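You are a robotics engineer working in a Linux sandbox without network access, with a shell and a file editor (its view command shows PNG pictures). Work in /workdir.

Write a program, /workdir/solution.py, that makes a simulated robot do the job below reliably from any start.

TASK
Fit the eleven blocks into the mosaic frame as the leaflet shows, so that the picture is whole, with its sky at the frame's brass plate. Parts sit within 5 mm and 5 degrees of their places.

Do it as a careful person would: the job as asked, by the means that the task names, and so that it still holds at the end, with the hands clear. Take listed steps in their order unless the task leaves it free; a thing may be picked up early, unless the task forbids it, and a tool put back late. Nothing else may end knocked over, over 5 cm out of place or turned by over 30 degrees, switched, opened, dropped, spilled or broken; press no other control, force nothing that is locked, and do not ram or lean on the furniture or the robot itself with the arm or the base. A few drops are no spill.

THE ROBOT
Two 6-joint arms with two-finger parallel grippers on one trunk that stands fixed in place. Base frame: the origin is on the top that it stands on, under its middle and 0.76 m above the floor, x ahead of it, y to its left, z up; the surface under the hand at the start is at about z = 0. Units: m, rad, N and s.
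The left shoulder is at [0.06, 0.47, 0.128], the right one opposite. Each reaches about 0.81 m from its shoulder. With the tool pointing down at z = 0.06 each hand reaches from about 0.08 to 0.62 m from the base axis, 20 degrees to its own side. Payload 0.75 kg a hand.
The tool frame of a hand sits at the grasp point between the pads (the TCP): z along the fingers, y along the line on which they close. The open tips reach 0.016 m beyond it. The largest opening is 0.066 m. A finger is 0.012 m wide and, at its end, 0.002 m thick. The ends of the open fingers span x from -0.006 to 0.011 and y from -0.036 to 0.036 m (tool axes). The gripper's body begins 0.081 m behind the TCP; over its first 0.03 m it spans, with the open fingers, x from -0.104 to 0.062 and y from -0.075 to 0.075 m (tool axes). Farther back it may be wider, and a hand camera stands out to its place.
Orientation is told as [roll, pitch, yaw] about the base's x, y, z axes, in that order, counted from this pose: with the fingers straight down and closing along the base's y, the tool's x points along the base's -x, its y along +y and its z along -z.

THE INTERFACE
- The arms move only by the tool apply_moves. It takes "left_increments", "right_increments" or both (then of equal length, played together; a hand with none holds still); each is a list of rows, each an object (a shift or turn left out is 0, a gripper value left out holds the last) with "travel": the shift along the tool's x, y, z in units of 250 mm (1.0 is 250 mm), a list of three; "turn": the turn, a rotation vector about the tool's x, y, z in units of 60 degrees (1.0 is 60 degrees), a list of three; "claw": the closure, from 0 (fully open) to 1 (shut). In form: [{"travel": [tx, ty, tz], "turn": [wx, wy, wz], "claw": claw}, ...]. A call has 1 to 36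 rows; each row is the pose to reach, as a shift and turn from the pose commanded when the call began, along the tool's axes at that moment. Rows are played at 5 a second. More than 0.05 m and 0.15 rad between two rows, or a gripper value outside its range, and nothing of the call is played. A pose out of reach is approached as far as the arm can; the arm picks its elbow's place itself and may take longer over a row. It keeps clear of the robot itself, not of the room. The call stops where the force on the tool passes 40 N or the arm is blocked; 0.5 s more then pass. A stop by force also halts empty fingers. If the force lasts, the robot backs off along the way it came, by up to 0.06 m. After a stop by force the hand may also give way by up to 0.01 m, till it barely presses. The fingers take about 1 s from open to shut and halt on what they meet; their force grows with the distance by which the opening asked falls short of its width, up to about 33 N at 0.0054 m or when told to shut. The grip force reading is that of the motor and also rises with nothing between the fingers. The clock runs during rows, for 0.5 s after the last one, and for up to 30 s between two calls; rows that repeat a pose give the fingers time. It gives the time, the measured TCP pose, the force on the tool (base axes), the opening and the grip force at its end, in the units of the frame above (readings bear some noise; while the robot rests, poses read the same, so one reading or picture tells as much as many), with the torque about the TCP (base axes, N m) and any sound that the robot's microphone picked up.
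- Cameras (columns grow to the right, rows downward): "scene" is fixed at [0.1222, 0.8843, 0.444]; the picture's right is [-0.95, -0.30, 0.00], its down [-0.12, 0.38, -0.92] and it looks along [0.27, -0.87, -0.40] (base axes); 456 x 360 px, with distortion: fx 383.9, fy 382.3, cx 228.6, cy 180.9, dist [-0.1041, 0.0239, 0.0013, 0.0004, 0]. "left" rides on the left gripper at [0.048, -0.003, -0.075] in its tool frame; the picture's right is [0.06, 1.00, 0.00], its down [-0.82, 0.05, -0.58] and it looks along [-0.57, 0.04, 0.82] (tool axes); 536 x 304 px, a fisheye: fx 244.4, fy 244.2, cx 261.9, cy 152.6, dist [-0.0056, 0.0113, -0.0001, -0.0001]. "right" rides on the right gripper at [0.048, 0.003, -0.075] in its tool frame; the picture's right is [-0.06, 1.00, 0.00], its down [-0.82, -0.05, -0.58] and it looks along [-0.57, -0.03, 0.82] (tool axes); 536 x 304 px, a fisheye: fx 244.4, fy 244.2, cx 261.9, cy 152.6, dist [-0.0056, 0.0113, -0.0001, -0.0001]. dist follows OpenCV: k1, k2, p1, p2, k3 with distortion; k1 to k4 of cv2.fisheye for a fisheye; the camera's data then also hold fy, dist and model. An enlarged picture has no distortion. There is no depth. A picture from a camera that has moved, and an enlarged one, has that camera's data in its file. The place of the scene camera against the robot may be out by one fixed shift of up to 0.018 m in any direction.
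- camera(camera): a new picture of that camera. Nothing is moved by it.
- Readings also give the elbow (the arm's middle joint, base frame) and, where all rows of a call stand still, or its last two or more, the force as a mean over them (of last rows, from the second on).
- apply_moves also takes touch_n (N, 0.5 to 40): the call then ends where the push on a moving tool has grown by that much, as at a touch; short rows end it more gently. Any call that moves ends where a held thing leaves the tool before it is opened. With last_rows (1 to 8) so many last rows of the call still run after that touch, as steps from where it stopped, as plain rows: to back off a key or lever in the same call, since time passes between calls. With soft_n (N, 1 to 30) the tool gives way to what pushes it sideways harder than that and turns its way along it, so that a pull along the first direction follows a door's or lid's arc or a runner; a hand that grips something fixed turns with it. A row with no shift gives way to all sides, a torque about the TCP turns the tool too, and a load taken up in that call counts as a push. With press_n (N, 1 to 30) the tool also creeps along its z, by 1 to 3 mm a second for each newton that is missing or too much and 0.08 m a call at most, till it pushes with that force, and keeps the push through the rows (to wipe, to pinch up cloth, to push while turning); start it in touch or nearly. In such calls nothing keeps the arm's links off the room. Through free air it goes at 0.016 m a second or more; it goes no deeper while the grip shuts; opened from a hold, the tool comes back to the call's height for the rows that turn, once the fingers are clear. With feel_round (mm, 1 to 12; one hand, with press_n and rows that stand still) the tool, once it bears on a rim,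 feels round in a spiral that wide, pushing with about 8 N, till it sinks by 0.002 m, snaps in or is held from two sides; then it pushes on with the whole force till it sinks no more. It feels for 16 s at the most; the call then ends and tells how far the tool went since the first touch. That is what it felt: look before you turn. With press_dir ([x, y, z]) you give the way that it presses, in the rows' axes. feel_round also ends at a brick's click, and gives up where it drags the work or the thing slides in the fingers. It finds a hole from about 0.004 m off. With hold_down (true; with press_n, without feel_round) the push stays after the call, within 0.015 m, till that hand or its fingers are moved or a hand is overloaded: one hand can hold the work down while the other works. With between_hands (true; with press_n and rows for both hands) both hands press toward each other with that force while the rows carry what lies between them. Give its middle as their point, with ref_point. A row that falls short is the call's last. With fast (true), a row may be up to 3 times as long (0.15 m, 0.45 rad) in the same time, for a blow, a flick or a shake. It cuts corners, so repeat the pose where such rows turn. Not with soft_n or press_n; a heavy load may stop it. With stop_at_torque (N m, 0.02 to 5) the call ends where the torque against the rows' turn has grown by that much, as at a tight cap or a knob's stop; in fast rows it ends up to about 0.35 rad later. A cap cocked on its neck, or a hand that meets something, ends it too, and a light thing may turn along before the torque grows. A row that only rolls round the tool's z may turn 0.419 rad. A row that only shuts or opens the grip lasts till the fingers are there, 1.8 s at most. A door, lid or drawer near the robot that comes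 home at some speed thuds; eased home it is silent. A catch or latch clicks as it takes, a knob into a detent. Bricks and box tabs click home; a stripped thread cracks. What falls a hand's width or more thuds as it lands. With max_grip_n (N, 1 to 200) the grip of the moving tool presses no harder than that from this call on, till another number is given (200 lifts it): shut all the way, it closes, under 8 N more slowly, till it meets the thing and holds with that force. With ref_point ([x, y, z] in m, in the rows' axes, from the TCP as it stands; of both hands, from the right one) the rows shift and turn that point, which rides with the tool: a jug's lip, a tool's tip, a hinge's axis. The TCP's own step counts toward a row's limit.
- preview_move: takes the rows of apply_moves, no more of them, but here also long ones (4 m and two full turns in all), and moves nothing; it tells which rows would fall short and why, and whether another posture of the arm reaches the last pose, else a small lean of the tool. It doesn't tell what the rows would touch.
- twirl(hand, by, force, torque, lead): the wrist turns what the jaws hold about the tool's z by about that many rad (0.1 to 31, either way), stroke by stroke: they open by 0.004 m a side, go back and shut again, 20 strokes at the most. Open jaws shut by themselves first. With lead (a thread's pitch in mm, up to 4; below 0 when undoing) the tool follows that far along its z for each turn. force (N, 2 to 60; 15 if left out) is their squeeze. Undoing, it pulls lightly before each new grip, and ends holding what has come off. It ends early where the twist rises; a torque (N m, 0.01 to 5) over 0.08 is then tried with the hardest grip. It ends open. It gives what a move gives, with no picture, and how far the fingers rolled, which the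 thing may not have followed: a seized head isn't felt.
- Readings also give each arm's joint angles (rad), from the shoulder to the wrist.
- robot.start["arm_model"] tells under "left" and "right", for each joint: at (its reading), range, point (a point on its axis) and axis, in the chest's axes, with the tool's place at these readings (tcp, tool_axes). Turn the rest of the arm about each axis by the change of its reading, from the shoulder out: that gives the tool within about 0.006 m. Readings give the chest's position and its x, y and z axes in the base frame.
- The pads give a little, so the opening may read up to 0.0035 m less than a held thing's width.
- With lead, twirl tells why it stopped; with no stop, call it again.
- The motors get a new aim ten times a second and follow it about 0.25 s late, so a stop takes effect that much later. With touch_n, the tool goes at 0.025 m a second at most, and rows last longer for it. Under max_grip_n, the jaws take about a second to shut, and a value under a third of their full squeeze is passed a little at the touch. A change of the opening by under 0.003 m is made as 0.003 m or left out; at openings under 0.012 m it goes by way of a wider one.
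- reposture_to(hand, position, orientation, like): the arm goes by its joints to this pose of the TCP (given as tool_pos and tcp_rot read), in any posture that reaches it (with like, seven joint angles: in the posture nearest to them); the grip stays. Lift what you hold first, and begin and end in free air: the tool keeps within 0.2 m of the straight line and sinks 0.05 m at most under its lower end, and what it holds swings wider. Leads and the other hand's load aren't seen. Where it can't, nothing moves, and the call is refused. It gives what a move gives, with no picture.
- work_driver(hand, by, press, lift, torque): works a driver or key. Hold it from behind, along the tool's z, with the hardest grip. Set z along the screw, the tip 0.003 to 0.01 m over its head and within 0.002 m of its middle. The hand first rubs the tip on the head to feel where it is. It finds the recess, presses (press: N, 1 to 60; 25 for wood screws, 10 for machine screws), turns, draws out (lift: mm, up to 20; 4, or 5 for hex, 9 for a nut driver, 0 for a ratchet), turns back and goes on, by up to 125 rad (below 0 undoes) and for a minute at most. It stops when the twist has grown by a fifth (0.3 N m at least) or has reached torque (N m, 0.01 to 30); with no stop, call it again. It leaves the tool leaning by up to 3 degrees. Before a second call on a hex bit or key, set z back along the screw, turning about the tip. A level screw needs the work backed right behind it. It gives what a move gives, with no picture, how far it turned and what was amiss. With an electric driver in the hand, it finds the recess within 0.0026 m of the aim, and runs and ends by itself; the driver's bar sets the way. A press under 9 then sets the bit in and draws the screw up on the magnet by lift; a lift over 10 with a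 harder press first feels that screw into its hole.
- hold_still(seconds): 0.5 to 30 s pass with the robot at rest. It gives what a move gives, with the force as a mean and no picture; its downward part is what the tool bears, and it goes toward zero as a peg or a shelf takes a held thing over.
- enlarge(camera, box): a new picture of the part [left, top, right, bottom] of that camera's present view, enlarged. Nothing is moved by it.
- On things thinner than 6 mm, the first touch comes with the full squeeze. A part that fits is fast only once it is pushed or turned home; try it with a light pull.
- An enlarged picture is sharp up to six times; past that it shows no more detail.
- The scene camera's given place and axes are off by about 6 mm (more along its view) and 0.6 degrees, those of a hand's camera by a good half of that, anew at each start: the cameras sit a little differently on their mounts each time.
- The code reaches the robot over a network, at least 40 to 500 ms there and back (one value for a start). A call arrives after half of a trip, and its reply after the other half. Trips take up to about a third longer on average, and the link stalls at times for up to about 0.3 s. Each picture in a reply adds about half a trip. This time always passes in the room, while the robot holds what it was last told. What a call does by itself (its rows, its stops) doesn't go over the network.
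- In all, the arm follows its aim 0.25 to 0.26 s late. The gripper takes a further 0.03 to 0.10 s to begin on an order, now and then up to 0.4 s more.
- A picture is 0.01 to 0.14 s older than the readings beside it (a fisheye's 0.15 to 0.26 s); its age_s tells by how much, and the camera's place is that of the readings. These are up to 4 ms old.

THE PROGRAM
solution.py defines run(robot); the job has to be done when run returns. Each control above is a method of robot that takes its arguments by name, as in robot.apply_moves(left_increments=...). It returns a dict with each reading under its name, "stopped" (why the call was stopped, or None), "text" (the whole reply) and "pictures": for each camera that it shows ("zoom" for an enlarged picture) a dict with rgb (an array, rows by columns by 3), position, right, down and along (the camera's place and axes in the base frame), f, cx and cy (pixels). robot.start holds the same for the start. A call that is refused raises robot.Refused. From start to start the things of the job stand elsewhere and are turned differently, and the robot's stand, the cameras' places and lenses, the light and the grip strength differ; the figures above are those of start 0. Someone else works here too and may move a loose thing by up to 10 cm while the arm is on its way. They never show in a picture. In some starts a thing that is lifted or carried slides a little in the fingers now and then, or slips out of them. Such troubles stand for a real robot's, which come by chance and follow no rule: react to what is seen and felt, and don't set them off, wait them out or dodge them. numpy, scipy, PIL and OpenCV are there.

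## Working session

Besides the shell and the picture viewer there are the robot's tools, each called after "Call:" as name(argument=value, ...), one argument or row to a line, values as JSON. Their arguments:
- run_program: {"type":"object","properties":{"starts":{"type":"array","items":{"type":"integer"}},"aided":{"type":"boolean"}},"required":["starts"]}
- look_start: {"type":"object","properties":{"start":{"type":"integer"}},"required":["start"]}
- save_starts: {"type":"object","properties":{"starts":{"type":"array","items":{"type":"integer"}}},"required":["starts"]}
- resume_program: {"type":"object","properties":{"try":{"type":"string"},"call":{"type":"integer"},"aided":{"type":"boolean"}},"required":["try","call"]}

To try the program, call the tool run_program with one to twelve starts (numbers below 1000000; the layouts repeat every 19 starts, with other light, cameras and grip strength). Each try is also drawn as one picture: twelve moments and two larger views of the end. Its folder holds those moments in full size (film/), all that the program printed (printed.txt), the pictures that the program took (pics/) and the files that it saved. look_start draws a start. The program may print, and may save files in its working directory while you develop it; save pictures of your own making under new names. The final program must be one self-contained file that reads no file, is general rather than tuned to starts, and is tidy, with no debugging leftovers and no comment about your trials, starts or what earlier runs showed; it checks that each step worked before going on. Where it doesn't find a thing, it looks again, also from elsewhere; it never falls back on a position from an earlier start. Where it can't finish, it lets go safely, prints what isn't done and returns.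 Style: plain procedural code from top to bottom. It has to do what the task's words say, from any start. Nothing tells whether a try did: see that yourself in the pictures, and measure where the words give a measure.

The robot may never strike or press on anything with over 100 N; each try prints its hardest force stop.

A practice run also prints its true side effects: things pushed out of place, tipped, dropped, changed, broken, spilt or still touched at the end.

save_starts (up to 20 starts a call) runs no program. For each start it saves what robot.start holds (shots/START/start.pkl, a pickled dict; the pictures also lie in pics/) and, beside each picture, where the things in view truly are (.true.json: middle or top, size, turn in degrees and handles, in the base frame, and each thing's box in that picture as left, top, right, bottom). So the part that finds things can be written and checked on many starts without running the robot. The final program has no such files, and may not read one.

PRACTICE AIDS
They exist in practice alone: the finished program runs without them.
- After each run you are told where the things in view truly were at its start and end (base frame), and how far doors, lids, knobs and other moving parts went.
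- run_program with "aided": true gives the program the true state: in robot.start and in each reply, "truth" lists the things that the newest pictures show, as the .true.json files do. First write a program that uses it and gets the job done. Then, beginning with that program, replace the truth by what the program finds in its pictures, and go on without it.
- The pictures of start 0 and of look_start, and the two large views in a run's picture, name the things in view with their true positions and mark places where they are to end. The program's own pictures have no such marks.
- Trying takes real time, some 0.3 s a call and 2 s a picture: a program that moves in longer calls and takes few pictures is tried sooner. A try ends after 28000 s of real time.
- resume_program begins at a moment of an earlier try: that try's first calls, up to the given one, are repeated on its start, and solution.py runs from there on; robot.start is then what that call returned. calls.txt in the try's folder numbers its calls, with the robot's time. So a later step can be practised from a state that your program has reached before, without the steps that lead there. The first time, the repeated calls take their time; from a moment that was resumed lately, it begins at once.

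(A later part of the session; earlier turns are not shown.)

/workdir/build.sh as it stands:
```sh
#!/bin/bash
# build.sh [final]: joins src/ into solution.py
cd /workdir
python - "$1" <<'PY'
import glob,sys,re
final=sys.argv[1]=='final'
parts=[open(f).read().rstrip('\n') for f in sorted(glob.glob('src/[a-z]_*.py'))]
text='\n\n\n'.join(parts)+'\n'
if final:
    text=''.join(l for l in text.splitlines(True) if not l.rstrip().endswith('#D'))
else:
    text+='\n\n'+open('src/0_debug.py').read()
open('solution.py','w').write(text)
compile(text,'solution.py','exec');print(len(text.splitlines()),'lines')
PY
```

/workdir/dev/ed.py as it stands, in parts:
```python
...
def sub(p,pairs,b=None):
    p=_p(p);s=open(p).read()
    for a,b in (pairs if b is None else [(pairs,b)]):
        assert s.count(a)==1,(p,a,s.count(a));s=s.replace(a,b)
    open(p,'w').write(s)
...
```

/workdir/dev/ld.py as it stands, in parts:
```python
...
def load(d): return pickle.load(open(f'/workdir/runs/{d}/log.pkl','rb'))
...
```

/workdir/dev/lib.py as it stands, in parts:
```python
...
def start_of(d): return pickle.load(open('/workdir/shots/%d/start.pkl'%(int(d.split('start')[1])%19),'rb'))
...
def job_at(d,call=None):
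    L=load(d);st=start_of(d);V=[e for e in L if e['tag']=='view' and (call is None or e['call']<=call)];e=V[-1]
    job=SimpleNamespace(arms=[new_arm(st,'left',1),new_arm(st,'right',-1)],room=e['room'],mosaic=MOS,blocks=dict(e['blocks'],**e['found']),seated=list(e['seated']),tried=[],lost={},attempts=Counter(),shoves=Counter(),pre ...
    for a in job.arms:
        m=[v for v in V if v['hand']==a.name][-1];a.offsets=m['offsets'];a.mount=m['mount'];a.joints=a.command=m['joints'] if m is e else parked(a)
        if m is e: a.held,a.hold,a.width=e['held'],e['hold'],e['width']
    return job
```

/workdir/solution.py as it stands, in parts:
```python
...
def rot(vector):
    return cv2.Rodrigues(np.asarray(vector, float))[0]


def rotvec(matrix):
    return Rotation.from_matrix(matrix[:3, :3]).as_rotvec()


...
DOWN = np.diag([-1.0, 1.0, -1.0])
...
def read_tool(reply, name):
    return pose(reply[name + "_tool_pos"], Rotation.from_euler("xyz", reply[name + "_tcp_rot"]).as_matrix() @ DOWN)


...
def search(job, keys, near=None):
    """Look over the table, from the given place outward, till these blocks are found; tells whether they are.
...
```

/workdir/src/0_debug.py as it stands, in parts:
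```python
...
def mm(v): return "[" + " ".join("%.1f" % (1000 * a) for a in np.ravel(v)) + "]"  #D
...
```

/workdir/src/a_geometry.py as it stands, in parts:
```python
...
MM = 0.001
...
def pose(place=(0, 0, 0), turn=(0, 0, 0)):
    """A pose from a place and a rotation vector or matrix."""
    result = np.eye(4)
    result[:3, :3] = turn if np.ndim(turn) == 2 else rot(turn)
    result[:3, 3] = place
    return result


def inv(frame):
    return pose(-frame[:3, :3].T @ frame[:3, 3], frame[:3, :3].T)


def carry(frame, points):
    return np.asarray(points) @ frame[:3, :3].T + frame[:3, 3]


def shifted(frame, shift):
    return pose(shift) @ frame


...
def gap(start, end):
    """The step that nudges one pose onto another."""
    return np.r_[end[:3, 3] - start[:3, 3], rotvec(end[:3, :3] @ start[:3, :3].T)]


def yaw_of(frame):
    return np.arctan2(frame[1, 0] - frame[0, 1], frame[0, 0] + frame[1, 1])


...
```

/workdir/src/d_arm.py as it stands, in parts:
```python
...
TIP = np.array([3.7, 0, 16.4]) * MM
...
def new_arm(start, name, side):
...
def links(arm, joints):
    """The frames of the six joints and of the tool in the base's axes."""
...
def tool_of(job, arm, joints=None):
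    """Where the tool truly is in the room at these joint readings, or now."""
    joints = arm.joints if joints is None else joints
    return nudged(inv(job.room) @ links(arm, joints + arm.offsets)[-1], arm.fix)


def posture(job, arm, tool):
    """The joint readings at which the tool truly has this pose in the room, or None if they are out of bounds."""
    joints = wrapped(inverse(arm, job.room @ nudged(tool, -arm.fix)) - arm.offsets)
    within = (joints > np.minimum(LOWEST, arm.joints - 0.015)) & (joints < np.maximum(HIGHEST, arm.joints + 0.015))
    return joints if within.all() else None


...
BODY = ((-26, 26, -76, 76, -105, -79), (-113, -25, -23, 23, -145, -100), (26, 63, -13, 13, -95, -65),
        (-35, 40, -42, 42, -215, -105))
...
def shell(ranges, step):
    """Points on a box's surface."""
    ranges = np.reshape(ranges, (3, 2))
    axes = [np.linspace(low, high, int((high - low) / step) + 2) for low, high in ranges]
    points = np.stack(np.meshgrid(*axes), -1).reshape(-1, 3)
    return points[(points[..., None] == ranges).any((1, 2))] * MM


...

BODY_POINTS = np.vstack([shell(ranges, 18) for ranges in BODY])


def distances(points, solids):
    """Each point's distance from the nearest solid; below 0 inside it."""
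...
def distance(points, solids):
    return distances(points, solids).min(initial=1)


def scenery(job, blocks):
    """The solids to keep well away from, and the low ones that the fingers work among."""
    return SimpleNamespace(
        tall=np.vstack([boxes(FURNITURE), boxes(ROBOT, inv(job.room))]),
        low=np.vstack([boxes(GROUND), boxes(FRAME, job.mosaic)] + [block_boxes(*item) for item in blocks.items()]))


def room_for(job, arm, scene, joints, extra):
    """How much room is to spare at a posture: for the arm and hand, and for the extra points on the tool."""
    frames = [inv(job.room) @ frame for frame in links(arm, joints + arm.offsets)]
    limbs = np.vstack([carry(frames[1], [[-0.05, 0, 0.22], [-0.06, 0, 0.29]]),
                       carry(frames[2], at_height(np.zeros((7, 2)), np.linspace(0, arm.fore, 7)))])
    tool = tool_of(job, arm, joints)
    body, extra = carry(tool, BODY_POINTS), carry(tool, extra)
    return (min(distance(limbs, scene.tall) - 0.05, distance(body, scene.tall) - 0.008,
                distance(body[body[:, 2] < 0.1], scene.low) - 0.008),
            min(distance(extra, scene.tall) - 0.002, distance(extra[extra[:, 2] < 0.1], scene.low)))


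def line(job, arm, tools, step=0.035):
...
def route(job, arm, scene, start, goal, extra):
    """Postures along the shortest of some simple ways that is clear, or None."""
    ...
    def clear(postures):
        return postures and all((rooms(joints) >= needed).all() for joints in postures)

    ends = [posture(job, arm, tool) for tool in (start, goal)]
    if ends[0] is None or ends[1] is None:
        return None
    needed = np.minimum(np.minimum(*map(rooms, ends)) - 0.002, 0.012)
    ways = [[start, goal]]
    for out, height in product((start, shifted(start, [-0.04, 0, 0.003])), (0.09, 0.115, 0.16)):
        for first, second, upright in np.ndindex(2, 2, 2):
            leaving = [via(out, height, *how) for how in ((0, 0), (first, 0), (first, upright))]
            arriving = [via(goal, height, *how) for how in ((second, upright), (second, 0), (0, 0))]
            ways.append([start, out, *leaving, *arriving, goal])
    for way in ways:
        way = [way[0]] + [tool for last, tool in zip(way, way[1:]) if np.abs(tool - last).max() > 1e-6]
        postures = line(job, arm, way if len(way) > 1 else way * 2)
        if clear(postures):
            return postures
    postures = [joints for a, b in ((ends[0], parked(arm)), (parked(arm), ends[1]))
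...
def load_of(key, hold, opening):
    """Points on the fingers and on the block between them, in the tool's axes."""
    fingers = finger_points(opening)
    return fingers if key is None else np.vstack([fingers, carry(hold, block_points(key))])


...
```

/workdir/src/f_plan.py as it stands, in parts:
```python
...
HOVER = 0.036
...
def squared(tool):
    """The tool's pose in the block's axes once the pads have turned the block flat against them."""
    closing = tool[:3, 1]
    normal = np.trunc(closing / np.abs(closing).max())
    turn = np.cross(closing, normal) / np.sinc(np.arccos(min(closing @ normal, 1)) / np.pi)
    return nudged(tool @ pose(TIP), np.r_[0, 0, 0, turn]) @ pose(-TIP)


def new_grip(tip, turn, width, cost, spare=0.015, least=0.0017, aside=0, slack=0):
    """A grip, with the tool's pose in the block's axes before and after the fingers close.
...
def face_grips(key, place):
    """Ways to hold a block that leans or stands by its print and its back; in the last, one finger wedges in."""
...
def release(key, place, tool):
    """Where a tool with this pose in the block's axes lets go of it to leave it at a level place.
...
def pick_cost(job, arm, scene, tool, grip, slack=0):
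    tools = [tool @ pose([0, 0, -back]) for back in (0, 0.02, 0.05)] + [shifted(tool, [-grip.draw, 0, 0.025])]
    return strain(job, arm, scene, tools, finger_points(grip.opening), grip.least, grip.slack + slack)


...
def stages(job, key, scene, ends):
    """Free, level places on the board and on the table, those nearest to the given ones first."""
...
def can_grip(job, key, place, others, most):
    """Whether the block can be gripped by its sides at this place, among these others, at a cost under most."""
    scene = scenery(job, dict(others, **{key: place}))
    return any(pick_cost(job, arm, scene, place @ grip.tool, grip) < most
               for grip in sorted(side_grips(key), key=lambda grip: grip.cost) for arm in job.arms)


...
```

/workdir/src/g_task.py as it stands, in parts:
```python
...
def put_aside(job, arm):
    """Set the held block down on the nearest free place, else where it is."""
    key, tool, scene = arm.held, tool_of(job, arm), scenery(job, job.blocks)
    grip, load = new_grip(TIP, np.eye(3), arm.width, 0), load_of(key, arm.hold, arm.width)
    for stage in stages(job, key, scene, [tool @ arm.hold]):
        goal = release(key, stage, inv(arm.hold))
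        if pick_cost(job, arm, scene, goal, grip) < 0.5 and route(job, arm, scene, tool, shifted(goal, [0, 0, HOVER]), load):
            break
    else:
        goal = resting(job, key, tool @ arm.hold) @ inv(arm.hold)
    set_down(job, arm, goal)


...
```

```bash
cd /workdir/dev; cat > t50.py <<'EOF'
from lib import *
d='047_start400'
L=load(d)
for e in L:
    if e['tag']=='move' and 0: pass
job=job_at(d,51)
for e in L:
    if e['tag']=='view' and e['call']<=51:
        for kk,p in e['found'].items():
            if kk not in job.blocks: job.blocks[kk]=p
arm=job.arms[1]
M=[e for e in L if e['tag']=='move' and 125<e['t']<150]
for e in M: print(round(e['t'],1),e['hand'],mm(e['tool'][:3,3]),e['tool'][:3,2].round(2),e['joints'].round(2),round(e['width'],4),e['force'])
print(job.blocks.keys(), mm(job.blocks['m'][:3,3]))
EOF
python3 t50.py
```

```text
126.3 right [108.7 -290.8 37.0] [ 0.67 -0.24 -0.71] [ 0.74  0.5   1.9  -1.3   0.72  0.28] 0.028 [-1.4, -0.4, 3.3]
127.3 right [107.9 -292.1 36.5] [ 0.66 -0.24 -0.71] [ 0.74  0.5   1.89 -1.29  0.73  0.28] 0.028 [-3.1, -3.4, 1.3]
128.4 right [112.5 -292.0 33.1] [ 0.68 -0.24 -0.7 ] [ 0.74  0.52  1.89 -1.33  0.72  0.31] 0.0275 [-5.4, -2.3, 7.8]
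129.4 right [116.9 -291.7 33.1] [ 0.69 -0.23 -0.69] [ 0.73  0.53  1.89 -1.36  0.71  0.34] 0.0274 [-5.3, -1.8, 9.7]
130.4 right [117.1 -291.5 33.0] [ 0.69 -0.23 -0.69] [ 0.73  0.53  1.89 -1.36  0.71  0.32] 0.0274 [-5.2, -1.9, 9.5]
131.4 right [117.2 -291.5 33.0] [ 0.68 -0.24 -0.69] [ 0.73  0.53  1.88 -1.34  0.71  0.31] 0.0271 [-3.8, -2.0, 8.5]
132.4 right [117.3 -291.5 33.0] [ 0.68 -0.24 -0.7 ] [ 0.73  0.53  1.88 -1.33  0.71  0.3 ] 0.0271 [-5.8, -2.2, 9.8]
133.6 right [117.6 -292.1 31.2] [ 0.67 -0.24 -0.7 ] [ 0.73  0.54  1.88 -1.33  0.72  0.28] 0.0191 [-2.1, -2.6, 7.4]
135.0 right [115.7 -294.8 51.1] [ 0.66 -0.25 -0.71] [ 0.72  0.48  1.86 -1.23  0.74  0.17] 0.019 [-0.2, 0.4, -6.7]
137.2 right [111.0 -294.4 69.9] [ 0.64 -0.25 -0.73] [ 0.73  0.43  1.84 -1.12  0.78  0.07] 0.019 [0.5, 1.7, -14.4]
142.1 right [-113.2 -339.5 90.0] [-0.36 -0.61 -0.7 ] [ 0.83  0.4   1.82 -0.23  1.7   1.16] 0.019 [5.1, 5.2, -4.2]
144.9 right [-163.2 -379.4 67.2] [-0.71 -0.13 -0.69] [0.45 0.29 2.1  0.11 1.55 1.49] 0.019 [5.9, 3.2, -2.6]
146.5 right [-164.0 -380.5 40.5] [-0.72 -0.13 -0.69] [0.45 0.37 2.12 0.11 1.46 1.45] 0.0192 [3.1, -2.8, 11.9]
147.5 right [-160.7 -376.6 41.9] [-0.68 -0.12 -0.72] [0.46 0.34 2.12 0.11 1.44 1.45] 0.0192 [-0.8, -0.6, 0.1]
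148.5 right [-159.8 -376.8 41.9] [-0.68 -0.12 -0.72] [0.45 0.34 2.12 0.11 1.43 1.45] 0.0192 [0.7, 0.8, 2.6]
149.6 right [-159.4 -376.9 41.7] [-0.68 -0.12 -0.72] [0.45 0.34 2.12 0.11 1.43 1.45] 0.0192 [-2.0, -1.0, 5.6]
dict_keys(['S', 'h', 'k', 'P', 'm', 'N', 'Z', 'L', 'B', 'T', 'c']) [136.0 -316.4 23.1]
```

```bash
cd /workdir/dev; cat >> t50.py <<'EOF'
key='m'
mv=[e for e in M if abs(e['t']-132.4)<.06][0]
arm.joints=mv['joints']; arm.fix=np.zeros(6)
arm.fix=gap(tool_of(job,arm),mv['tool'])
print(mm(arm.fix))
place=job.blocks['m']
for g in face_grips(key,place):
    if abs(g.opening-0.028)<1e-4 and np.abs(carry(g.tool,TIP)-[-.005,.014,-.01]).max()<.001 and np.abs(g.tool[:3,1]-[-.24,.06,-.97]).max()<.02 : grip=g;print('grip',g.tool[:3,1].round(2),g.tool[:3,2].round(2))
cands=[g for g in face_grips(key,place) if abs(g.opening-0.028)<1e-4 and np.abs(carry(g.tool,TIP)-[-.005,.014,-.01]).max()<.001]
grip=min(cands,key=lambda g:np.abs(place@g.tool-mv['tool']).max())
hold = inv(squared(inv(place) @ tool_of(job, arm)))
hold[1, 3] -= carry(hold @ grip.closed, TIP)[1]
arm.held,arm.hold=key,hold; del job.blocks[key]
mv=[e for e in M if abs(e['t']-135.0)<.06][0]
arm.joints=mv['joints'];arm.width=mv['width']
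stage=pose([-.18,-.12,.02],[0,0,2.0944])
for nm,h in (('plan',grip.closed),('real',inv(hold))):
    goal=shifted(release(key,stage,h),[0,0,HOVER])
    j=posture(job,arm,goal); print(nm,mm(goal[:3,3]),goal[:3,2].round(2),j if j is None else j.round(2))
    load_=load_of(key,inv(h),arm.width);scene=scenery(job,job.blocks)
    print('  start',mm(room_for(job,arm,scene,arm.joints,load_)),mm(distance(carry(tool_of(job,arm),load_),scene.low)))
    if j is not None: print('  goal',mm(room_for(job,arm,scene,j,load_)))
    for dz in (0,0.005,0.01,0.02):
        r=route(job,arm,scene,shifted(tool_of(job,arm),[0,0,dz]),goal,load_);print('  route',dz,r and len(r))
EOF
python3 t50.py | tail -18
```

```text
149.6 right [-159.4 -376.9 41.7] [-0.68 -0.12 -0.72] [0.45 0.34 2.12 0.11 1.43 1.45] 0.0192 [-2.0, -1.0, 5.6]
dict_keys(['S', 'h', 'k', 'P', 'm', 'N', 'Z', 'L', 'B', 'T', 'c']) [136.0 -316.4 23.1]
[1.6 -0.0 0.7 3.1 4.7 0.6]
grip [-0.24  0.06 -0.97] [ 0.94 -0.25 -0.25]
plan [-197.5 -133.4 66.7] [-0.11  0.72 -0.69] [1.08 0.11 2.33 1.48 0.46 2.41]
  start [13.9 -2.7] [12.1]
  goal [52.6 36.0]
  route 0 None
  route 0.005 39
  route 0.01 39
  route 0.02 41
real [-199.8 -136.0 67.9] [-0.13  0.71 -0.69] [1.07 0.1  2.33 1.44 0.48 2.44]
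  start [13.9 -3.8] [11.9]
  goal [54.5 36.0]
  route 0 None
  route 0.005 39
  route 0.01 39
  route 0.02 41
```

```bash
cd /workdir/dev; cat > t51.py <<'EOF'
from lib import *
import re
rows=[];bad=[]
for d in sorted(glob.glob('../runs/04[3-7]_start*')):
    try: L=load(os.path.basename(d))
    except Exception as ex: continue
    st=start_of(d);arms={n:new_arm(st,n,s) for n,s in (('left',1),('right',-1))}
    for e in L:
        if e['tag']!='move':continue
        a=arms[e['hand']];T=links(a,e['joints'])[-1];C=links(a,e['command'])[-1]
        r=np.hypot(*(T[:2,3]-a.shoulder[:2]));rc=np.hypot(*(C[:2,3]-a.shoulder[:2]))
        rows.append((r,T[2,3],rc,e['joints'][2],os.path.basename(d),e['hand'],T[:3,3].round(3),T[:3,2].round(2)))
    del L
rows.sort(key=lambda r:r[0])
seen=Counter()
for r in rows[:400]:
    if seen[r[4]]<2: print([round(x,3) for x in r[:4]],*r[4:])
    seen[r[4]]+=1
EOF
python3 t51.py | head -30; grep -n -i "reach" ../runs/047_start400/calls.txt | head -5; ls ../runs/047_start400
```

```text
[np.float64(0.09), np.float64(0.223), np.float64(0.089), np.float64(2.099)] 047_start400 right [ 0.135 -0.421  0.223] [ 0.02  0.15 -0.99]
[np.float64(0.098), np.float64(0.166), np.float64(0.099), np.float64(2.169)] 044_start242 right [ 0.15  -0.431  0.166] [-0.44  0.02 -0.9 ]
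[np.float64(0.119), np.float64(0.179), np.float64(0.12), np.float64(2.203)] 046_start383 left [0.154 0.397 0.179] [ 0.02 -0.04 -1.  ]
[np.float64(0.12), np.float64(0.179), np.float64(0.119), np.float64(2.202)] 047_start402 left [0.156 0.399 0.179] [ 0.02 -0.03 -1.  ]
[np.float64(0.121), np.float64(0.241), np.float64(0.121), np.float64(1.968)] 047_start397 right [ 0.16  -0.401  0.241] [-0.01  0.   -1.  ]
[np.float64(0.121), np.float64(0.239), np.float64(0.12), np.float64(1.968)] 047_start398 right [ 0.162 -0.405  0.239] [-0.   -0.04 -1.  ]
[np.float64(0.122), np.float64(0.239), np.float64(0.122), np.float64(1.983)] 046_start390 right [ 0.159 -0.398  0.239] [ 0.03  0.01 -1.  ]
[np.float64(0.124), np.float64(0.239), np.float64(0.123), np.float64(1.97)] 046_start386 right [ 0.165 -0.405  0.239] [ 0.03 -0.06 -1.  ]
[np.float64(0.134), np.float64(0.18), np.float64(0.133), np.float64(2.168)] 046_start388 left [0.158 0.379 0.18 ] [-0.01 -0.03 -1.  ]
[np.float64(0.142), np.float64(0.177), np.float64(0.145), np.float64(2.152)] 044_start242 right [ 0.185 -0.537  0.177] [ 0.01  0.03 -1.  ]
[np.float64(0.146), np.float64(0.073), np.float64(0.153), np.float64(2.31)] 047_start400 right [ 0.198 -0.422  0.073] [-0.4   0.43 -0.81]
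[np.float64(0.153), np.float64(0.033), np.float64(0.156), np.float64(2.463)] 047_start398 right [ 0.212 -0.45   0.033] [-0.1  -0.03 -0.99]
[np.float64(0.154), np.float64(0.052), np.float64(0.159), np.float64(2.358)] 046_start386 right [ 0.178 -0.371  0.052] [-0.24 -0.06 -0.97]
[np.float64(0.165), np.float64(0.053), np.float64(0.17), np.float64(2.309)] 046_start385 right [ 0.225 -0.47   0.053] [-0.25 -0.1  -0.96]
[np.float64(0.165), np.float64(0.028), np.float64(0.169), np.float64(2.337)] 046_start385 right [ 0.225 -0.471  0.028] [-0.26 -0.1  -0.96]
[np.float64(0.17), np.float64(0.029), np.float64(0.173), np.float64(2.342)] 046_start391 right [ 0.229 -0.488  0.029] [-0.19  0.26 -0.95]
[np.float64(0.17), np.float64(0.029), np.float64(0.173), np.float64(2.341)] 046_start391 right [ 0.229 -0.487  0.029] [-0.19  0.26 -0.95]
[np.float64(0.171), np.float64(0.035), np.float64(0.171), np.float64(2.295)] 047_start394 right [ 0.223 -0.418  0.035] [-0.19 -0.3  -0.93]
[np.float64(0.171), np.float64(0.06), np.float64(0.176), np.float64(2.259)] 047_start394 right [ 0.222 -0.417  0.06 ] [-0.19 -0.29 -0.94]
[np.float64(0.179), np.float64(0.051), np.float64(0.186), np.float64(2.265)] 047_start396 right [ 0.175 -0.332  0.051] [-0.19 -0.17 -0.97]
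[np.float64(0.18), np.float64(0.026), np.float64(0.184), np.float64(2.294)] 047_start396 right [ 0.175 -0.331  0.026] [-0.19 -0.18 -0.97]
[np.float64(0.183), np.float64(0.027), np.float64(0.186), np.float64(2.26)] 046_start384 right [ 0.171 -0.325  0.027] [-0.13 -0.28 -0.95]
[np.float64(0.183), np.float64(0.027), np.float64(0.186), np.float64(2.259)] 046_start384 right [ 0.171 -0.325  0.027] [-0.13 -0.28 -0.95]
[np.float64(0.184), np.float64(0.033), np.float64(0.188), np.float64(2.347)] 046_start388 right [ 0.244 -0.46   0.033] [-0.13 -0.04 -0.99]
[np.float64(0.186), np.float64(0.049), np.float64(0.187), np.float64(2.467)] 047_start397 right [ 0.22  -0.376  0.049] [ 0.15 -0.01 -0.99]
[np.float64(0.191), np.float64(0.075), np.float64(0.194), np.float64(2.361)] 047_start395 right [ 0.242 -0.528  0.075] [ 0.   -0.24 -0.97]
[np.float64(0.192), np.float64(0.236), np.float64(0.193), np.float64(1.778)] 045_start356 right [ 0.16  -0.306  0.236] [-0.04 -0.21 -0.98]
[np.float64(0.192), np.float64(0.234), np.float64(0.194), np.float64(1.787)] 046_start382 right [ 0.16  -0.306  0.234] [-0.01 -0.22 -0.98]
[np.float64(0.193), np.float64(0.04), np.float64(0.197), np.float64(2.424)] 047_start395 right [ 0.241 -0.535  0.04 ] [-0.01 -0.24 -0.97]
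[np.float64(0.196), np.float64(0.178), np.float64(0.194), np.float64(2.049)] 047_start392 right [ 0.251 -0.51   0.178] [ 0.04  0.07 -1.  ]
calls.txt
film
film.png
log.pkl
pics
printed.txt
say.txt
solution.py
```

```bash
cd /workdir/dev; cat > t52.py <<'EOF'
from lib import *
d='047_start400'
L=load(d);st=start_of(d);a=new_arm(st,'right',-1)
for e in L:
    if e['tag']=='move' and e['t']>286:
        T=links(a,e['joints'])[-1];C=links(a,e['command'])[-1]
        dd=np.linalg.norm(gap(T,C)[:3])
        print(round(e['t']),e['hand'],mm(T[:3,3]),mm(C[:3,3]),'z',C[:3,2].round(2),'x',C[:3,0].round(2),e['command'].round(2),e['stopped'],e['text'][:300])
EOF
python3 t52.py | head -40; sed -n 172,180p ../runs/047_start400/calls.txt | cut -c1-400; grep "^1[789][0-9]\|^2" ../runs/047_start400/say.txt | grep "plan\|SETB" | cut -c1-200 | tail -34
```

```text
291 right [209.7 -412.8 66.7] [205.3 -423.1 67.4] z [-0.3   0.31 -0.9 ] x [-0.56  0.71  0.43] [-0.08 -0.1   2.34  0.31  1.26  0.66] None 
292 right [208.3 -414.1 96.1] [215.1 -413.8 101.4] z [-0.26  0.31 -0.91] x [-0.56  0.73  0.4 ] [-0.02 -0.18  2.25  0.31  1.37  0.78] None 
297 right [204.3 -423.9 59.5] [205.0 -423.5 58.9] z [-0.4   0.44 -0.81] x [-0.5   0.63  0.59] [-0.18  0.06  2.31  0.38  1.33  0.51] None 
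298 right [199.8 -418.5 48.3] [190.5 -407.1 30.5] z [-0.39  0.44 -0.81] x [-0.51  0.63  0.59] [-0.12  0.1   2.4   0.44  1.18  0.49] None 
300 right [197.7 -418.1 76.4] [205.7 -420.3 81.9] z [-0.37  0.43 -0.82] x [-0.51  0.65  0.57] [-0.16 -0.04  2.28  0.38  1.4   0.57] None 
307 right [258.8 -339.0 89.5] [259.8 -337.1 92.9] z [ 0.03 -0.06 -1.  ] x [-0.69 -0.73  0.03] [ 0.64 -0.07  2.13 -0.08  1.1  -0.14] None 
312 right [223.1 -395.8 84.5] [222.7 -396.7 86.9] z [-0.28  0.31 -0.91] x [ 0.56 -0.71 -0.42] [ 0.05 -0.11  2.26  0.35  1.29 -2.34] None 
313 right [200.5 -420.0 67.5] [200.6 -418.3 67.3] z [-0.29  0.32 -0.9 ] x [ 0.56 -0.71 -0.43] [-0.06 -0.12  2.35  0.32  1.26 -2.45] None 
314 right [199.8 -418.8 64.3] [189.1 -402.5 36.8] z [-0.29  0.32 -0.9 ] x [ 0.57 -0.7  -0.43] [ 0.02 -0.07  2.44  0.37  1.1  -2.46] None 
316 right [198.0 -418.4 92.8] [205.2 -420.0 98.8] z [-0.27  0.3  -0.91] x [ 0.56 -0.72 -0.4 ] [-0.05 -0.21  2.29  0.3   1.37 -2.39] None 
320 right [202.8 -426.3 59.9] [208.1 -426.8 61.9] z [-0.4   0.46 -0.79] x [ 0.49 -0.63 -0.61] [-0.21  0.07  2.29  0.38  1.35 -2.65] None 
322 right [199.8 -422.2 52.6] [188.7 -405.6 33.3] z [-0.41  0.46 -0.79] x [ 0.49 -0.61 -0.62] [-0.13  0.11  2.39  0.45  1.21 -2.67] None 
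323 right [197.4 -421.4 79.9] [205.5 -424.1 86.1] z [-0.38  0.45 -0.81] x [ 0.5  -0.64 -0.59] [-0.19 -0.03  2.27  0.38  1.43 -2.59] None 
331 right [245.1 -422.3 125.0] [248.5 -421.5 131.3] z [-0.29  0.21 -0.93] x [-0.22 -0.96 -0.15] [ 0.03 -0.1   2.06  0.22  1.48 -1.39] None 
336 right [279.1 -402.5 187.2] [281.6 -401.8 194.6] z [-0.09  0.05 -1.  ] x [-0.9  -0.42  0.06] [ 0.24 -0.17  1.86  0.07  1.52 -0.2 ] None 
340 right [203.8 -428.1 56.6] [204.8 -427.8 56.3] z [-0.39  0.44 -0.81] x [-0.49  0.64  0.59] [-0.2   0.06  2.31  0.37  1.32  0.51] None 
341 right [203.7 -428.1 56.6] [204.8 -427.8 56.3] z [-0.39  0.44 -0.81] x [-0.49  0.64  0.59] [-0.2   0.06  2.31  0.37  1.32  0.51] None 
343 right [199.5 -421.2 45.3] [194.4 -412.3 30.5] z [-0.39  0.44 -0.81] x [-0.5   0.63  0.59] [-0.14  0.11  2.38  0.42  1.19  0.48] None 
344 right [197.7 -421.3 72.6] [205.4 -423.1 78.8] z [-0.37  0.42 -0.83] x [-0.51  0.65  0.56] [-0.17 -0.03  2.29  0.37  1.38  0.56] None 
348 right [203.9 -423.8 63.9] [204.6 -424.0 65.3] z [-0.29  0.31 -0.91] x [-0.56  0.71  0.42] [-0.08 -0.11  2.35  0.31  1.25  0.67] None 
349 right [202.2 -421.5 58.1] [195.2 -409.8 34.6] z [-0.3   0.32 -0.9 ] x [-0.57  0.7   0.43] [-0.02 -0.03  2.42  0.36  1.1   0.64] None 
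351 right [201.1 -421.4 84.7] [207.8 -422.8 92.5] z [-0.27  0.3  -0.91] x [-0.56  0.72  0.4 ] [-0.07 -0.19  2.29  0.3   1.35  0.72] None 
359 right [260.9 -327.2 89.5] [262.8 -326.7 93.5] z [ 0.11  0.06 -0.99] x [-0.53 -0.84 -0.1 ] [ 0.63 -0.14  2.19 -0.02  0.97 -0.37] None 
364 right [200.8 -420.0 67.9] [201.4 -418.3 68.2] z [-0.29  0.31 -0.9 ] x [ 0.56 -0.71 -0.43] [-0.06 -0.12  2.35  0.32  1.26 -2.46] None 
364 right [200.5 -419.5 67.6] [201.4 -418.3 68.2] z [-0.29  0.31 -0.9 ] x [ 0.56 -0.71 -0.43] [-0.06 -0.12  2.35  0.32  1.26 -2.46] None 
366 right [199.8 -418.8 64.7] [189.1 -402.8 36.9] z [-0.29  0.32 -0.9 ] x [ 0.56 -0.7  -0.43] [ 0.02 -0.07  2.44  0.37  1.1  -2.46] None 
367 right [198.6 -418.4 92.9] [205.2 -420.0 99.2] z [-0.27  0.3  -0.91] x [ 0.57 -0.72 -0.41] [-0.05 -0.21  2.28  0.3   1.38 -2.4 ] None 
371 right [204.3 -426.5 60.2] [208.1 -427.1 62.0] z [-0.4   0.46 -0.79] x [ 0.49 -0.63 -0.61] [-0.21  0.07  2.29  0.38  1.35 -2.65] None 
373 right [199.9 -420.3 52.1] [188.4 -405.4 33.6] z [-0.41  0.46 -0.79] x [ 0.49 -0.62 -0.62] [-0.13  0.11  2.39  0.45  1.21 -2.67] None 
374 right [198.4 -419.6 80.1] [205.7 -422.2 85.7] z [-0.38  0.45 -0.81] x [ 0.5  -0.64 -0.59] [-0.18 -0.03  2.27  0.38  1.42 -2.59] None 
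383 right [244.4 -420.7 124.9] [247.9 -420.0 130.9] z [-0.29  0.21 -0.93] x [-0.22 -0.96 -0.15] [ 0.03 -0.1   2.07  0.22  1.47 -1.4 ] None 
388 right [278.9 -402.3 187.3] [281.4 -401.4 194.4] z [-0.09  0.05 -1.  ] x [-0.9  -0.42  0.06] [ 0.24 -0.17  1.86  0.07  1.52 -0.2 ] None 
392 right [203.8 -428.3 57.1] [204.6 -427.7 56.6] z [-0.39  0.44 -0.81] x [-0.49  0.64  0.59] [-0.2   0.06  2.31  0.37  1.32  0.51] None 
393 right [203.7 -428.2 57.1] [204.6 -427.7 56.6] z [-0.39  0.44 -0.81] x [-0.49  0.64  0.59] [-0.2   0.06  2.31  0.37  1.32  0.51] None 
394 right [200.3 -422.7 45.0] [194.5 -412.6 30.5] z [-0.39  0.44 -0.81] x [-0.5   0.63  0.59] [-0.14  0.12  2.38  0.42  1.19  0.48] None 
396 right [197.6 -422.1 73.1] [206.2 -424.6 78.6] z [-0.37  0.42 -0.83] x [-0.51  0.65  0.56] [-0.18 -0.03  2.29  0.37  1.38  0.56] None 
400 right [204.2 -424.8 63.6] [204.6 -424.3 65.3] z [-0.29  0.31 -0.91] x [-0.56  0.71  0.42] [-0.08 -0.11  2.35  0.31  1.25  0.67] None 
401 right [202.7 -422.2 56.8] [194.9 -409.8 34.6] z [-0.3   0.32 -0.9 ] x [-0.57  0.7   0.43] [-0.02 -0.04  2.43  0.36  1.1   0.65] None 
403 right [200.6 -422.1 84.6] [208.3 -423.5 91.2] z [-0.27  0.3  -0.91] x [-0.57  0.72  0.4 ] [-0.07 -0.18  2.29  0.29  1.34  0.72] None 
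410 right [261.4 -327.6 89.9] [262.8 -327.0 93.0] z [ 0.11  0.06 -0.99] x [-0.52 -0.85 -0.1 ] [ 0.63 -0.14  2.19 -0.02  0.97 -0.37] None 
172 285.3 s apply_moves
173 285.4 s enlarge
174 290.9 s apply_moves
175 292.5 s apply_moves
176 293.3 s reposture_to
177 296.7 s apply_moves
178 296.8 s enlarge
179 298.0 s apply_moves
180 299.6 s apply_moves
173 285s plan m right cost 3.9 at [0.0 35.0 -6.5] width 0.027 yaw 90 pitch 28 closing [-1.  0.  0.] open [42.0] draw 0 room [8.5 7.5] stage [0.0 -300.0 29.0 0.0 0.0 3141.6]
174 291s SETBACK the right arm was stopped: out of reach
176 293s plan m right cost 3.97 at [0.0 28.0 -5.8] width 0.027 yaw 90 pitch 38 closing [-1.  0.  0.] open [42.0] draw 0 room [13.8 7.5] stage [0.0 -300.0 29.0 0.0 0.0 3141.6]
179 298s SETBACK the right arm was stopped: out of reach
181 300s plan m right cost 4.54 at [0.0 35.0 -6.5] width 0.027 yaw -90 pitch -28 closing [ 1. -0.  0.] open [42.0] draw 0 room [2.7 7.5] stage [-60.0 -360.0 29.0 -0.0 -0.0 -2618.0]
186 314s SETBACK the right arm was stopped: out of reach
188 317s plan m right cost 4.72 at [0.0 35.0 -5.7] width 0.027 yaw -90 pitch -40 closing [ 1. -0.  0.] open [42.0] draw 0 room [12.5 7.5] stage [0.0 -300.0 29.0 0.0 0.0 3141.6]
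191 322s SETBACK the right arm was stopped: out of reach
193 324s plan m right cost 4.8 at [0.0 35.0 -5.8] width 0.027 yaw 90 pitch 38 closing [-1.  0.  0.] open [42.0] draw 0 room [13.3 7.5] stage [0.0 -300.0 29.0 0.0 0.0 3141.6]
199 343s SETBACK the right arm was stopped: out of reach
201 345s plan m right cost 4.66 at [0.0 35.0 -6.5] width 0.027 yaw 90 pitch 28 closing [-1.  0.  0.] open [42.0] draw 0 room [6.4 7.5] stage [0.0 -300.0 29.0 0.0 0.0 3141.6]
204 349s SETBACK the right arm was stopped: out of reach
206 352s plan m right cost 5.08 at [0.0 35.0 -6.5] width 0.027 yaw -90 pitch -28 closing [ 1. -0.  0.] open [42.0] draw 0 room [3.6 7.5] stage [-60.0 -360.0 29.0 -0.0 -0.0 -2618.0]
211 366s SETBACK the right arm was stopped: out of reach
213 368s plan m right cost 5.32 at [0.0 35.0 -5.7] width 0.027 yaw -90 pitch -40 closing [ 1. -0.  0.] open [42.0] draw 0 room [12.5 7.5] stage [0.0 -300.0 29.0 0.0 0.0 3141.6]
216 373s SETBACK the right arm was stopped: out of reach
218 375s plan m right cost 5.4 at [0.0 35.0 -5.8] width 0.027 yaw 90 pitch 38 closing [-1.  0.  0.] open [42.0] draw 0 room [13.0 7.5] stage [0.0 -300.0 29.0 0.0 0.0 3141.6]
224 394s SETBACK the right arm was stopped: out of reach
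226 396s plan m right cost 5.26 at [0.0 35.0 -6.5] width 0.027 yaw 90 pitch 28 closing [-1.  0.  0.] open [42.0] draw 0 room [6.5 7.5] stage [0.0 -300.0 29.0 0.0 0.0 3141.6]
229 401s SETBACK the right arm was stopped: out of reach
231 404s plan m right cost 5.7 at [0.0 35.0 -6.5] width 0.027 yaw -90 pitch -28 closing [ 1. -0.  0.] open [42.0] draw 0 room [3.3 7.5] stage [-60.0 -360.0 29.0 -0.0 -0.0 -2618.0]
236 417s SETBACK the right arm was stopped: out of reach
238 420s plan m right cost 5.92 at [0.0 35.0 -5.7] width 0.027 yaw -90 pitch -40 closing [ 1. -0.  0.] open [42.0] draw 0 room [12.5 7.5] stage [0.0 -300.0 29.0 0.0 0.0 3141.6]
241 425s SETBACK the right arm was stopped: out of reach
243 427s plan m right cost 6.0 at [0.0 35.0 -5.8] width 0.027 yaw 90 pitch 38 closing [-1.  0.  0.] open [42.0] draw 0 room [13.2 7.5] stage [0.0 -300.0 29.0 0.0 0.0 3141.6]
249 446s SETBACK the right arm was stopped: out of reach
251 448s plan m right cost 5.86 at [0.0 35.0 -6.5] width 0.027 yaw 90 pitch 28 closing [-1.  0.  0.] open [42.0] draw 0 room [6.5 7.5] stage [0.0 -300.0 29.0 0.0 0.0 3141.6]
254 453s SETBACK the right arm was stopped: out of reach
256 456s plan m right cost 6.29 at [0.0 35.0 -6.5] width 0.027 yaw -90 pitch -28 closing [ 1. -0.  0.] open [42.0] draw 0 room [3.4 7.5] stage [-60.0 -360.0 29.0 -0.0 -0.0 -2618.0]
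261 469s SETBACK the right arm was stopped: out of reach
263 472s plan m right cost 6.52 at [0.0 35.0 -5.7] width 0.027 yaw -90 pitch -40 closing [ 1. -0.  0.] open [42.0] draw 0 room [12.5 7.5] stage [0.0 -300.0 29.0 0.0 0.0 3141.6]
266 477s SETBACK the right arm was stopped: out of reachException ignored on flushing sys.stdout:
BrokenPipeError: [Errno 32] Broken pipe
```

```bash
cd /workdir; ./build.sh; cat > dev/h_keep.py <<'EOF'

def run(robot):
    arm = new_arm(robot.start, "right", -1)
    back = inv(read_tool(robot.start, "right"))
    first = True
    for name, turn in (("down", DOWN), ("yaw90", rot([0, 0, 1.57]) @ DOWN), ("lean", rot([0, 0.35, 0]) @ DOWN)):
        for z in (0.025, 0.07, 0.12):
            out = []
            for ang in np.radians([-30, 0, 15, 30, 45, 60, 70]):
                rs = np.arange(0.25, 0.08, -0.005)
                t = rot([0, 0, ang]) @ turn
                rows = [back @ pose([0.06 + r * np.cos(ang), -0.47 + r * np.sin(ang), z], t) for r in rs]
                rows = [dict(travel=(row[:3, 3] / 0.25).tolist(), turn=(rotvec(row) * 3 / np.pi).tolist()) for row in rows]
                rep = robot.preview_move(right_increments=rows)
                if first:
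                    print({k: v for k, v in rep.items() if k != "pictures"}); first = False
                import re
                m = re.search(r"[Rr]ows? (\d+)", rep["text"])
                out.append((round(rs[int(m.group(1)) - 1], 3) if m else None, "body" if "body" in rep["text"] else "lim" if "limit" in rep["text"] else "?"))
            print(name, z, [(float(a) if a else a, b) for a, b in out])
EOF
cat dev/h_keep.py >> solution.py
```

```text
2194 lines
```

Call:
run_program(
  starts=[400],
  aided=true,
)

```text
start 400: the program ran to its end; ended at 6 s after 63 calls; force stops 0; side effects: none; picture: runs/048_start400/film.png
truly, at the start (base frame, m): square mosaic block middle [0.279, -0.428, 0.015], turned 165.0 degrees; short mosaic block middle [0.365, -0.362, 0.019], turned -102.0 degrees; middling mosaic block middle [0.479, -0.317, 0.015], turned 0.0 degrees; corner mosaic block middle [0.267, -0.269, 0.019], turned -126.0 degrees; hook mosaic block middle [0.292, -0.185, 0.019], turned -89.0 degrees; tee mosaic block middle [0.419, 0.17, 0.019], turned 95.0 degrees; notched mosaic block middle [0.275, 0.28, 0.019], turned -67.0 degrees; thick mosaic block middle [0.431, -0.208, 0.019], turned 72.0 degrees; long mosaic block middle [0.269, 0.395, 0.019], turned 45.0 degrees; zigzag mosaic block middle [0.275, 0.176, 0.019], turned -65.0 degrees; boot mosaic block middle [0.408, 0.273, 0.019], turned 90.0 degrees; drying box door middle [0.501, -0.226, 0.127], turned to -0.0 degrees (shut 0.0, open 110.0); mosaic frame middle [0.35, 0.0, 0.021], turned -90.0 degrees; mosaic leaflet middle [0.555, 0.18, 0.143], turned -90.0 degrees; mosaic work board middle [0.35, 0.0, 0.008], turned -90.0 degrees; drying box knob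 middle [0.494, -0.404, 0.08], turned to -35.0 degrees (shut -35.0, open 35.0)
truly, at the end (base frame, m): square mosaic block middle [0.279, -0.428, 0.015], turned 165.0 degrees; short mosaic block middle [0.365, -0.362, 0.019], turned -102.0 degrees; middling mosaic block middle [0.479, -0.317, 0.015], turned 0.0 degrees; corner mosaic block middle [0.267, -0.269, 0.019], turned -126.0 degrees; hook mosaic block middle [0.292, -0.185, 0.019], turned -89.0 degrees; tee mosaic block middle [0.419, 0.17, 0.019], turned 95.0 degrees; notched mosaic block middle [0.275, 0.28, 0.019], turned -67.0 degrees; thick mosaic block middle [0.431, -0.208, 0.019], turned 72.0 degrees; long mosaic block middle [0.269, 0.395, 0.019], turned 45.0 degrees; zigzag mosaic block middle [0.275, 0.176, 0.019], turned -65.0 degrees; boot mosaic block middle [0.408, 0.273, 0.019], turned 90.0 degrees; drying box door middle [0.501, -0.226, 0.127], turned to -0.0 degrees (shut 0.0, open 110.0); mosaic frame middle [0.35, 0.0, 0.021], turned -90.0 degrees; mosaic leaflet middle [0.555, 0.18, 0.143], turned -90.0 degrees; mosaic work board middle [0.35, 0.0, 0.008], turned -90.0 degrees; drying box knob middle [0.494, -0.404, 0.08], turned to -35.0 degrees (shut -35.0, open 35.0)
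truly, parts that move: drying box door turns from 0 (shut) to 110 (open) degrees: -0 at the start, -0 to -0 on the way, -0 at the end; drying box knob turns from -35 (shut) to 35 (open) degrees: -35 at the start, -35 to -35 on the way, -35 at the end
, -0.208, 0.019], 'size': [0.055, 0.083, 0.02], 'yaw': 72.0, 'tilt': 0, 'foot_top_z': [0.009, 0.029]}, {'name': 'long mosaic block', 'centre': [0.269, 0.395, 0.019], 'size': [0.111, 0.027, 0.02], 'yaw': 45.0, 'tilt': 0, 'foot_top_z': [0.009, 0.029]}, {'name': 'zigzag mosaic block', 'centre': [0.275, 0.176, 0.019], 'size': [0.055, 0.083, 0.02], 'yaw': -65.0, 'tilt': 0, 'foot_top_z': [0.009, 0.029]}, {'name': 'boot mosaic block', 'centre': [0.408, 0.273, 0.019], 'size': [0.055, 0.083, 0.02], 'yaw': 90.0, 'tilt': 0, 'foot_top_z': [0.009, 0.029]}, {'name': 'drying box door', 'centre': [0.501, -0.226, 0.127], 'handles': [[0.46, -0.336, 0.127]], 'moves': 'turns', 'axis': [0.0, 0.0, -1.0], 'pivot': [0.496, -0.082, 0.016], 'now': -0.0, 'shut_open': [0.0, 110.0]}, {'name': 'mosaic frame', 'centre': [0.35, 0.0, 0.021], 'size': [0.225, 0.197, 0.024], 'yaw': -90.0, 'tilt': 0, 'foot_top_z': [0.009, 0.034]}, {'name': 'mosaic leaflet', 'centre': [0.555, 0.18, 0.143], 'size': [0.42, 0.145, 0.287], 'yaw': -90.0, 'tilt': 0, 'foot_top_z': [0.0, 0.287]}, {'name': 'mosaic work board', 'centre': [0.35, 0.0, 0.008], 'size': [0.8, 0.24, 0.016], 'yaw': -90.0, 'tilt': 0, 'foot_top_z': [0.0, 0.016]}, {'name': 'drying box knob', 'centre': [0.494, -0.404, 0.08], 'handles': [[0.49, -0.404, 0.08]], 'moves': 'turns', 'axis': [1.0, 0.0, 0.0], 'pivot': [0.51, -0.404, 0.08], 'now': -35.0, 'shut_open': [-35.0, 35.0]}]}
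down 0.025 [(0.13, 'body'), (0.13, 'body'), (0.13, 'body'), (0.125, 'body'), (0.13, 'body'), (0.13, 'body'), (0.125, 'body')]
down 0.07 [(0.12, 'body'), (0.12, 'body'), (0.115, 'body'), (0.115, 'body'), (0.115, 'body'), (0.115, 'body'), (0.115, 'body')]
down 0.12 [(None, '?'), (None, '?'), (None, '?'), (None, '?'), (None, '?'), (None, '?'), (None, '?')]
yaw90 0.025 [(0.175, 'body'), (0.165, 'body'), (0.165, 'body'), (0.17, 'body'), (0.17, 'body'), (0.165, 'body'), (0.16, 'body')]
yaw90 0.07 [(0.16, 'body'), (0.15, 'body'), (0.155, 'body'), (0.155, 'body'), (0.155, 'body'), (0.15, 'body'), (0.145, 'body')]
yaw90 0.12 [(0.095, 'body'), (0.09, 'body'), (0.09, 'body'), (0.09, 'body'), (0.09, 'body'), (0.09, 'body'), (0.09, 'body')]
lean 0.025 [(0.115, 'body'), (0.115, 'body'), (0.115, 'body'), (0.11, 'body'), (0.115, 'body'), (0.11, 'body'), (0.11, 'body')]
lean 0.07 [(0.12, 'body'), (0.12, 'body'), (0.12, 'body'), (0.115, 'body'), (0.12, 'body'), (0.12, 'body'), (0.115, 'body')]
lean 0.12 [(None, '?'), (None, '?'), (None, '?'), (None, '?'), (None, '?'), (None, '?'), (None, '?')]
```

```bash
cd /workdir/dev; cat > e60.py <<'EOF'
from ed import *
sub('d_arm','''BODY_POINTS = np.vstack([shell(ranges, 18) for ranges in BODY])
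''','''BODY_POINTS = np.vstack([shell(ranges, 18) for ranges in BODY])
# Points on the fingers, each with the distance at which the robot keeps it from the axis of the arm's foot.
GUARDED = np.array([(0, y, z, radius) for y in (-40, 40) for z, radius in ((0, 119), (-45, 130))]) * MM
''')
sub('d_arm','''    body, extra = carry(tool, BODY_POINTS), carry(tool, extra)
    return (min(distance(limbs, scene.tall) - 0.05, distance(body, scene.tall) - 0.008,
                distance(body[body[:, 2] < 0.1], scene.low) - 0.008),
''','''    body, extra = carry(tool, BODY_POINTS), carry(tool, extra)
    x, y, z = (carry(links(arm, joints)[-1], GUARDED[:, :3]) - arm.shoulder * [1, 1, 0]).T
    return (min(distance(limbs, scene.tall) - 0.05, distance(body, scene.tall) - 0.008,
                distance(body[body[:, 2] < 0.1], scene.low) - 0.008,
                np.maximum(np.hypot(x, y) - GUARDED[:, 3], z - 0.12).min()),
''')
sub('d_arm','''    for out, height in product((start, shifted(start, [-0.04, 0, 0.003])), (0.09, 0.115, 0.16)):
        for first, second, upright in np.ndindex(2, 2, 2):
''','''    for shift, height in product(([0, 0, 0], [-0.04, 0, 0.003], [0, 0, 0.015]), (0.09, 0.115, 0.16)):
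        out = shifted(start, shift)
        for first, second, upright in np.ndindex(2, 2, 2):
''')
sub('g_task','''    """Set the held block down on the nearest free place, else where it is."""''','''    """Set the held block down on the nearest free place from which it can be taken again, else where it is."""''')
sub('g_task','''    for stage in stages(job, key, scene, [tool @ arm.hold]):
        goal = release(key, stage, inv(arm.hold))
        if pick_cost(job, arm, scene, goal, grip) < 0.5 and route(job, arm, scene, tool, shifted(goal, [0, 0, HOVER]), load):
            break
''','''    for most, stage in product((0.5, 3), stages(job, key, scene, [tool @ arm.hold])):
        goal = release(key, stage, inv(arm.hold))
        if (pick_cost(job, arm, scene, goal, grip) < most and can_grip(job, key, stage, job.blocks, 0.5)
                and route(job, arm, scene, tool, shifted(goal, [0, 0, HOVER]), load)):
            break
''')
EOF
cat ed.py; python3 e60.py; cat >> t50.py <<'EOF'
t0=time.time()
tool, scene = tool_of(job, arm), scenery(job, job.blocks)
grip, load_ = new_grip(TIP, np.eye(3), arm.width, 0), load_of(key, arm.hold, arm.width)
n=0
for most, stage in product((0.5, 3), stages(job, key, scene, [tool @ arm.hold])):
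    goal = release(key, stage, inv(arm.hold))
    c=pick_cost(job, arm, scene, goal, grip)
    if c < most:
        g=can_grip(job, key, stage, job.blocks, 0.5); r=route(job, arm, scene, tool, shifted(goal, [0, 0, HOVER]), load_)
        print(most,mm(stage[:3,3]),round(np.degrees(yaw_of(stage))),round(c,2),g,bool(r),round(time.time()-t0,1))
        n+=g and bool(r)
        if n>2:break
EOF
python3 t50.py | tail -28
```

```text
def _p(p): return '/workdir/src/'+p+('' if p.endswith('.py') else '.py')
def sub(p,pairs,b=None):
    p=_p(p);s=open(p).read()
    for a,b in (pairs if b is None else [(pairs,b)]):
        assert s.count(a)==1,(p,a,s.count(a));s=s.replace(a,b)
    open(p,'w').write(s)
def between(p,a,b,new):
    p=_p(p);s=open(p).read();i=s.index(a);j=s.index(b,i) if b else len(s);open(p,'w').write(s[:i]+new+s[j:])
142.1 right [-113.2 -339.5 90.0] [-0.36 -0.61 -0.7 ] [ 0.83  0.4   1.82 -0.23  1.7   1.16] 0.019 [5.1, 5.2, -4.2]
144.9 right [-163.2 -379.4 67.2] [-0.71 -0.13 -0.69] [0.45 0.29 2.1  0.11 1.55 1.49] 0.019 [5.9, 3.2, -2.6]
146.5 right [-164.0 -380.5 40.5] [-0.72 -0.13 -0.69] [0.45 0.37 2.12 0.11 1.46 1.45] 0.0192 [3.1, -2.8, 11.9]
147.5 right [-160.7 -376.6 41.9] [-0.68 -0.12 -0.72] [0.46 0.34 2.12 0.11 1.44 1.45] 0.0192 [-0.8, -0.6, 0.1]
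148.5 right [-159.8 -376.8 41.9] [-0.68 -0.12 -0.72] [0.45 0.34 2.12 0.11 1.43 1.45] 0.0192 [0.7, 0.8, 2.6]
149.6 right [-159.4 -376.9 41.7] [-0.68 -0.12 -0.72] [0.45 0.34 2.12 0.11 1.43 1.45] 0.0192 [-2.0, -1.0, 5.6]
dict_keys(['S', 'h', 'k', 'P', 'm', 'N', 'Z', 'L', 'B', 'T', 'c']) [136.0 -316.4 23.1]
[1.6 -0.0 0.7 3.1 4.7 0.6]
grip [-0.24  0.06 -0.97] [ 0.94 -0.25 -0.25]
plan [-197.5 -133.4 66.7] [-0.11  0.72 -0.69] [1.08 0.11 2.33 1.48 0.46 2.41]
  start [13.9 -2.7] [12.1]
  goal [52.6 36.0]
  route 0 None
  route 0.005 39
  route 0.01 39
  route 0.02 41
real [-199.8 -136.0 67.9] [-0.13  0.71 -0.69] [1.07 0.1  2.33 1.44 0.48 2.44]
  start [13.9 -3.8] [11.9]
  goal [54.5 36.0]
  route 0 None
  route 0.005 39
  route 0.01 39
  route 0.02 41
0.5 [-180.0 -360.0 20.0] -150 0.4 False True 0.5
0.5 [-180.0 -300.0 20.0] 180 0.05 True True 0.7
0.5 [-210.0 -300.0 20.0] -90 0 True True 0.9
0.5 [-210.0 -240.0 20.0] -90 0.02 True False 1.2
0.5 [-210.0 -300.0 20.0] 180 0.05 True True 1.4
```

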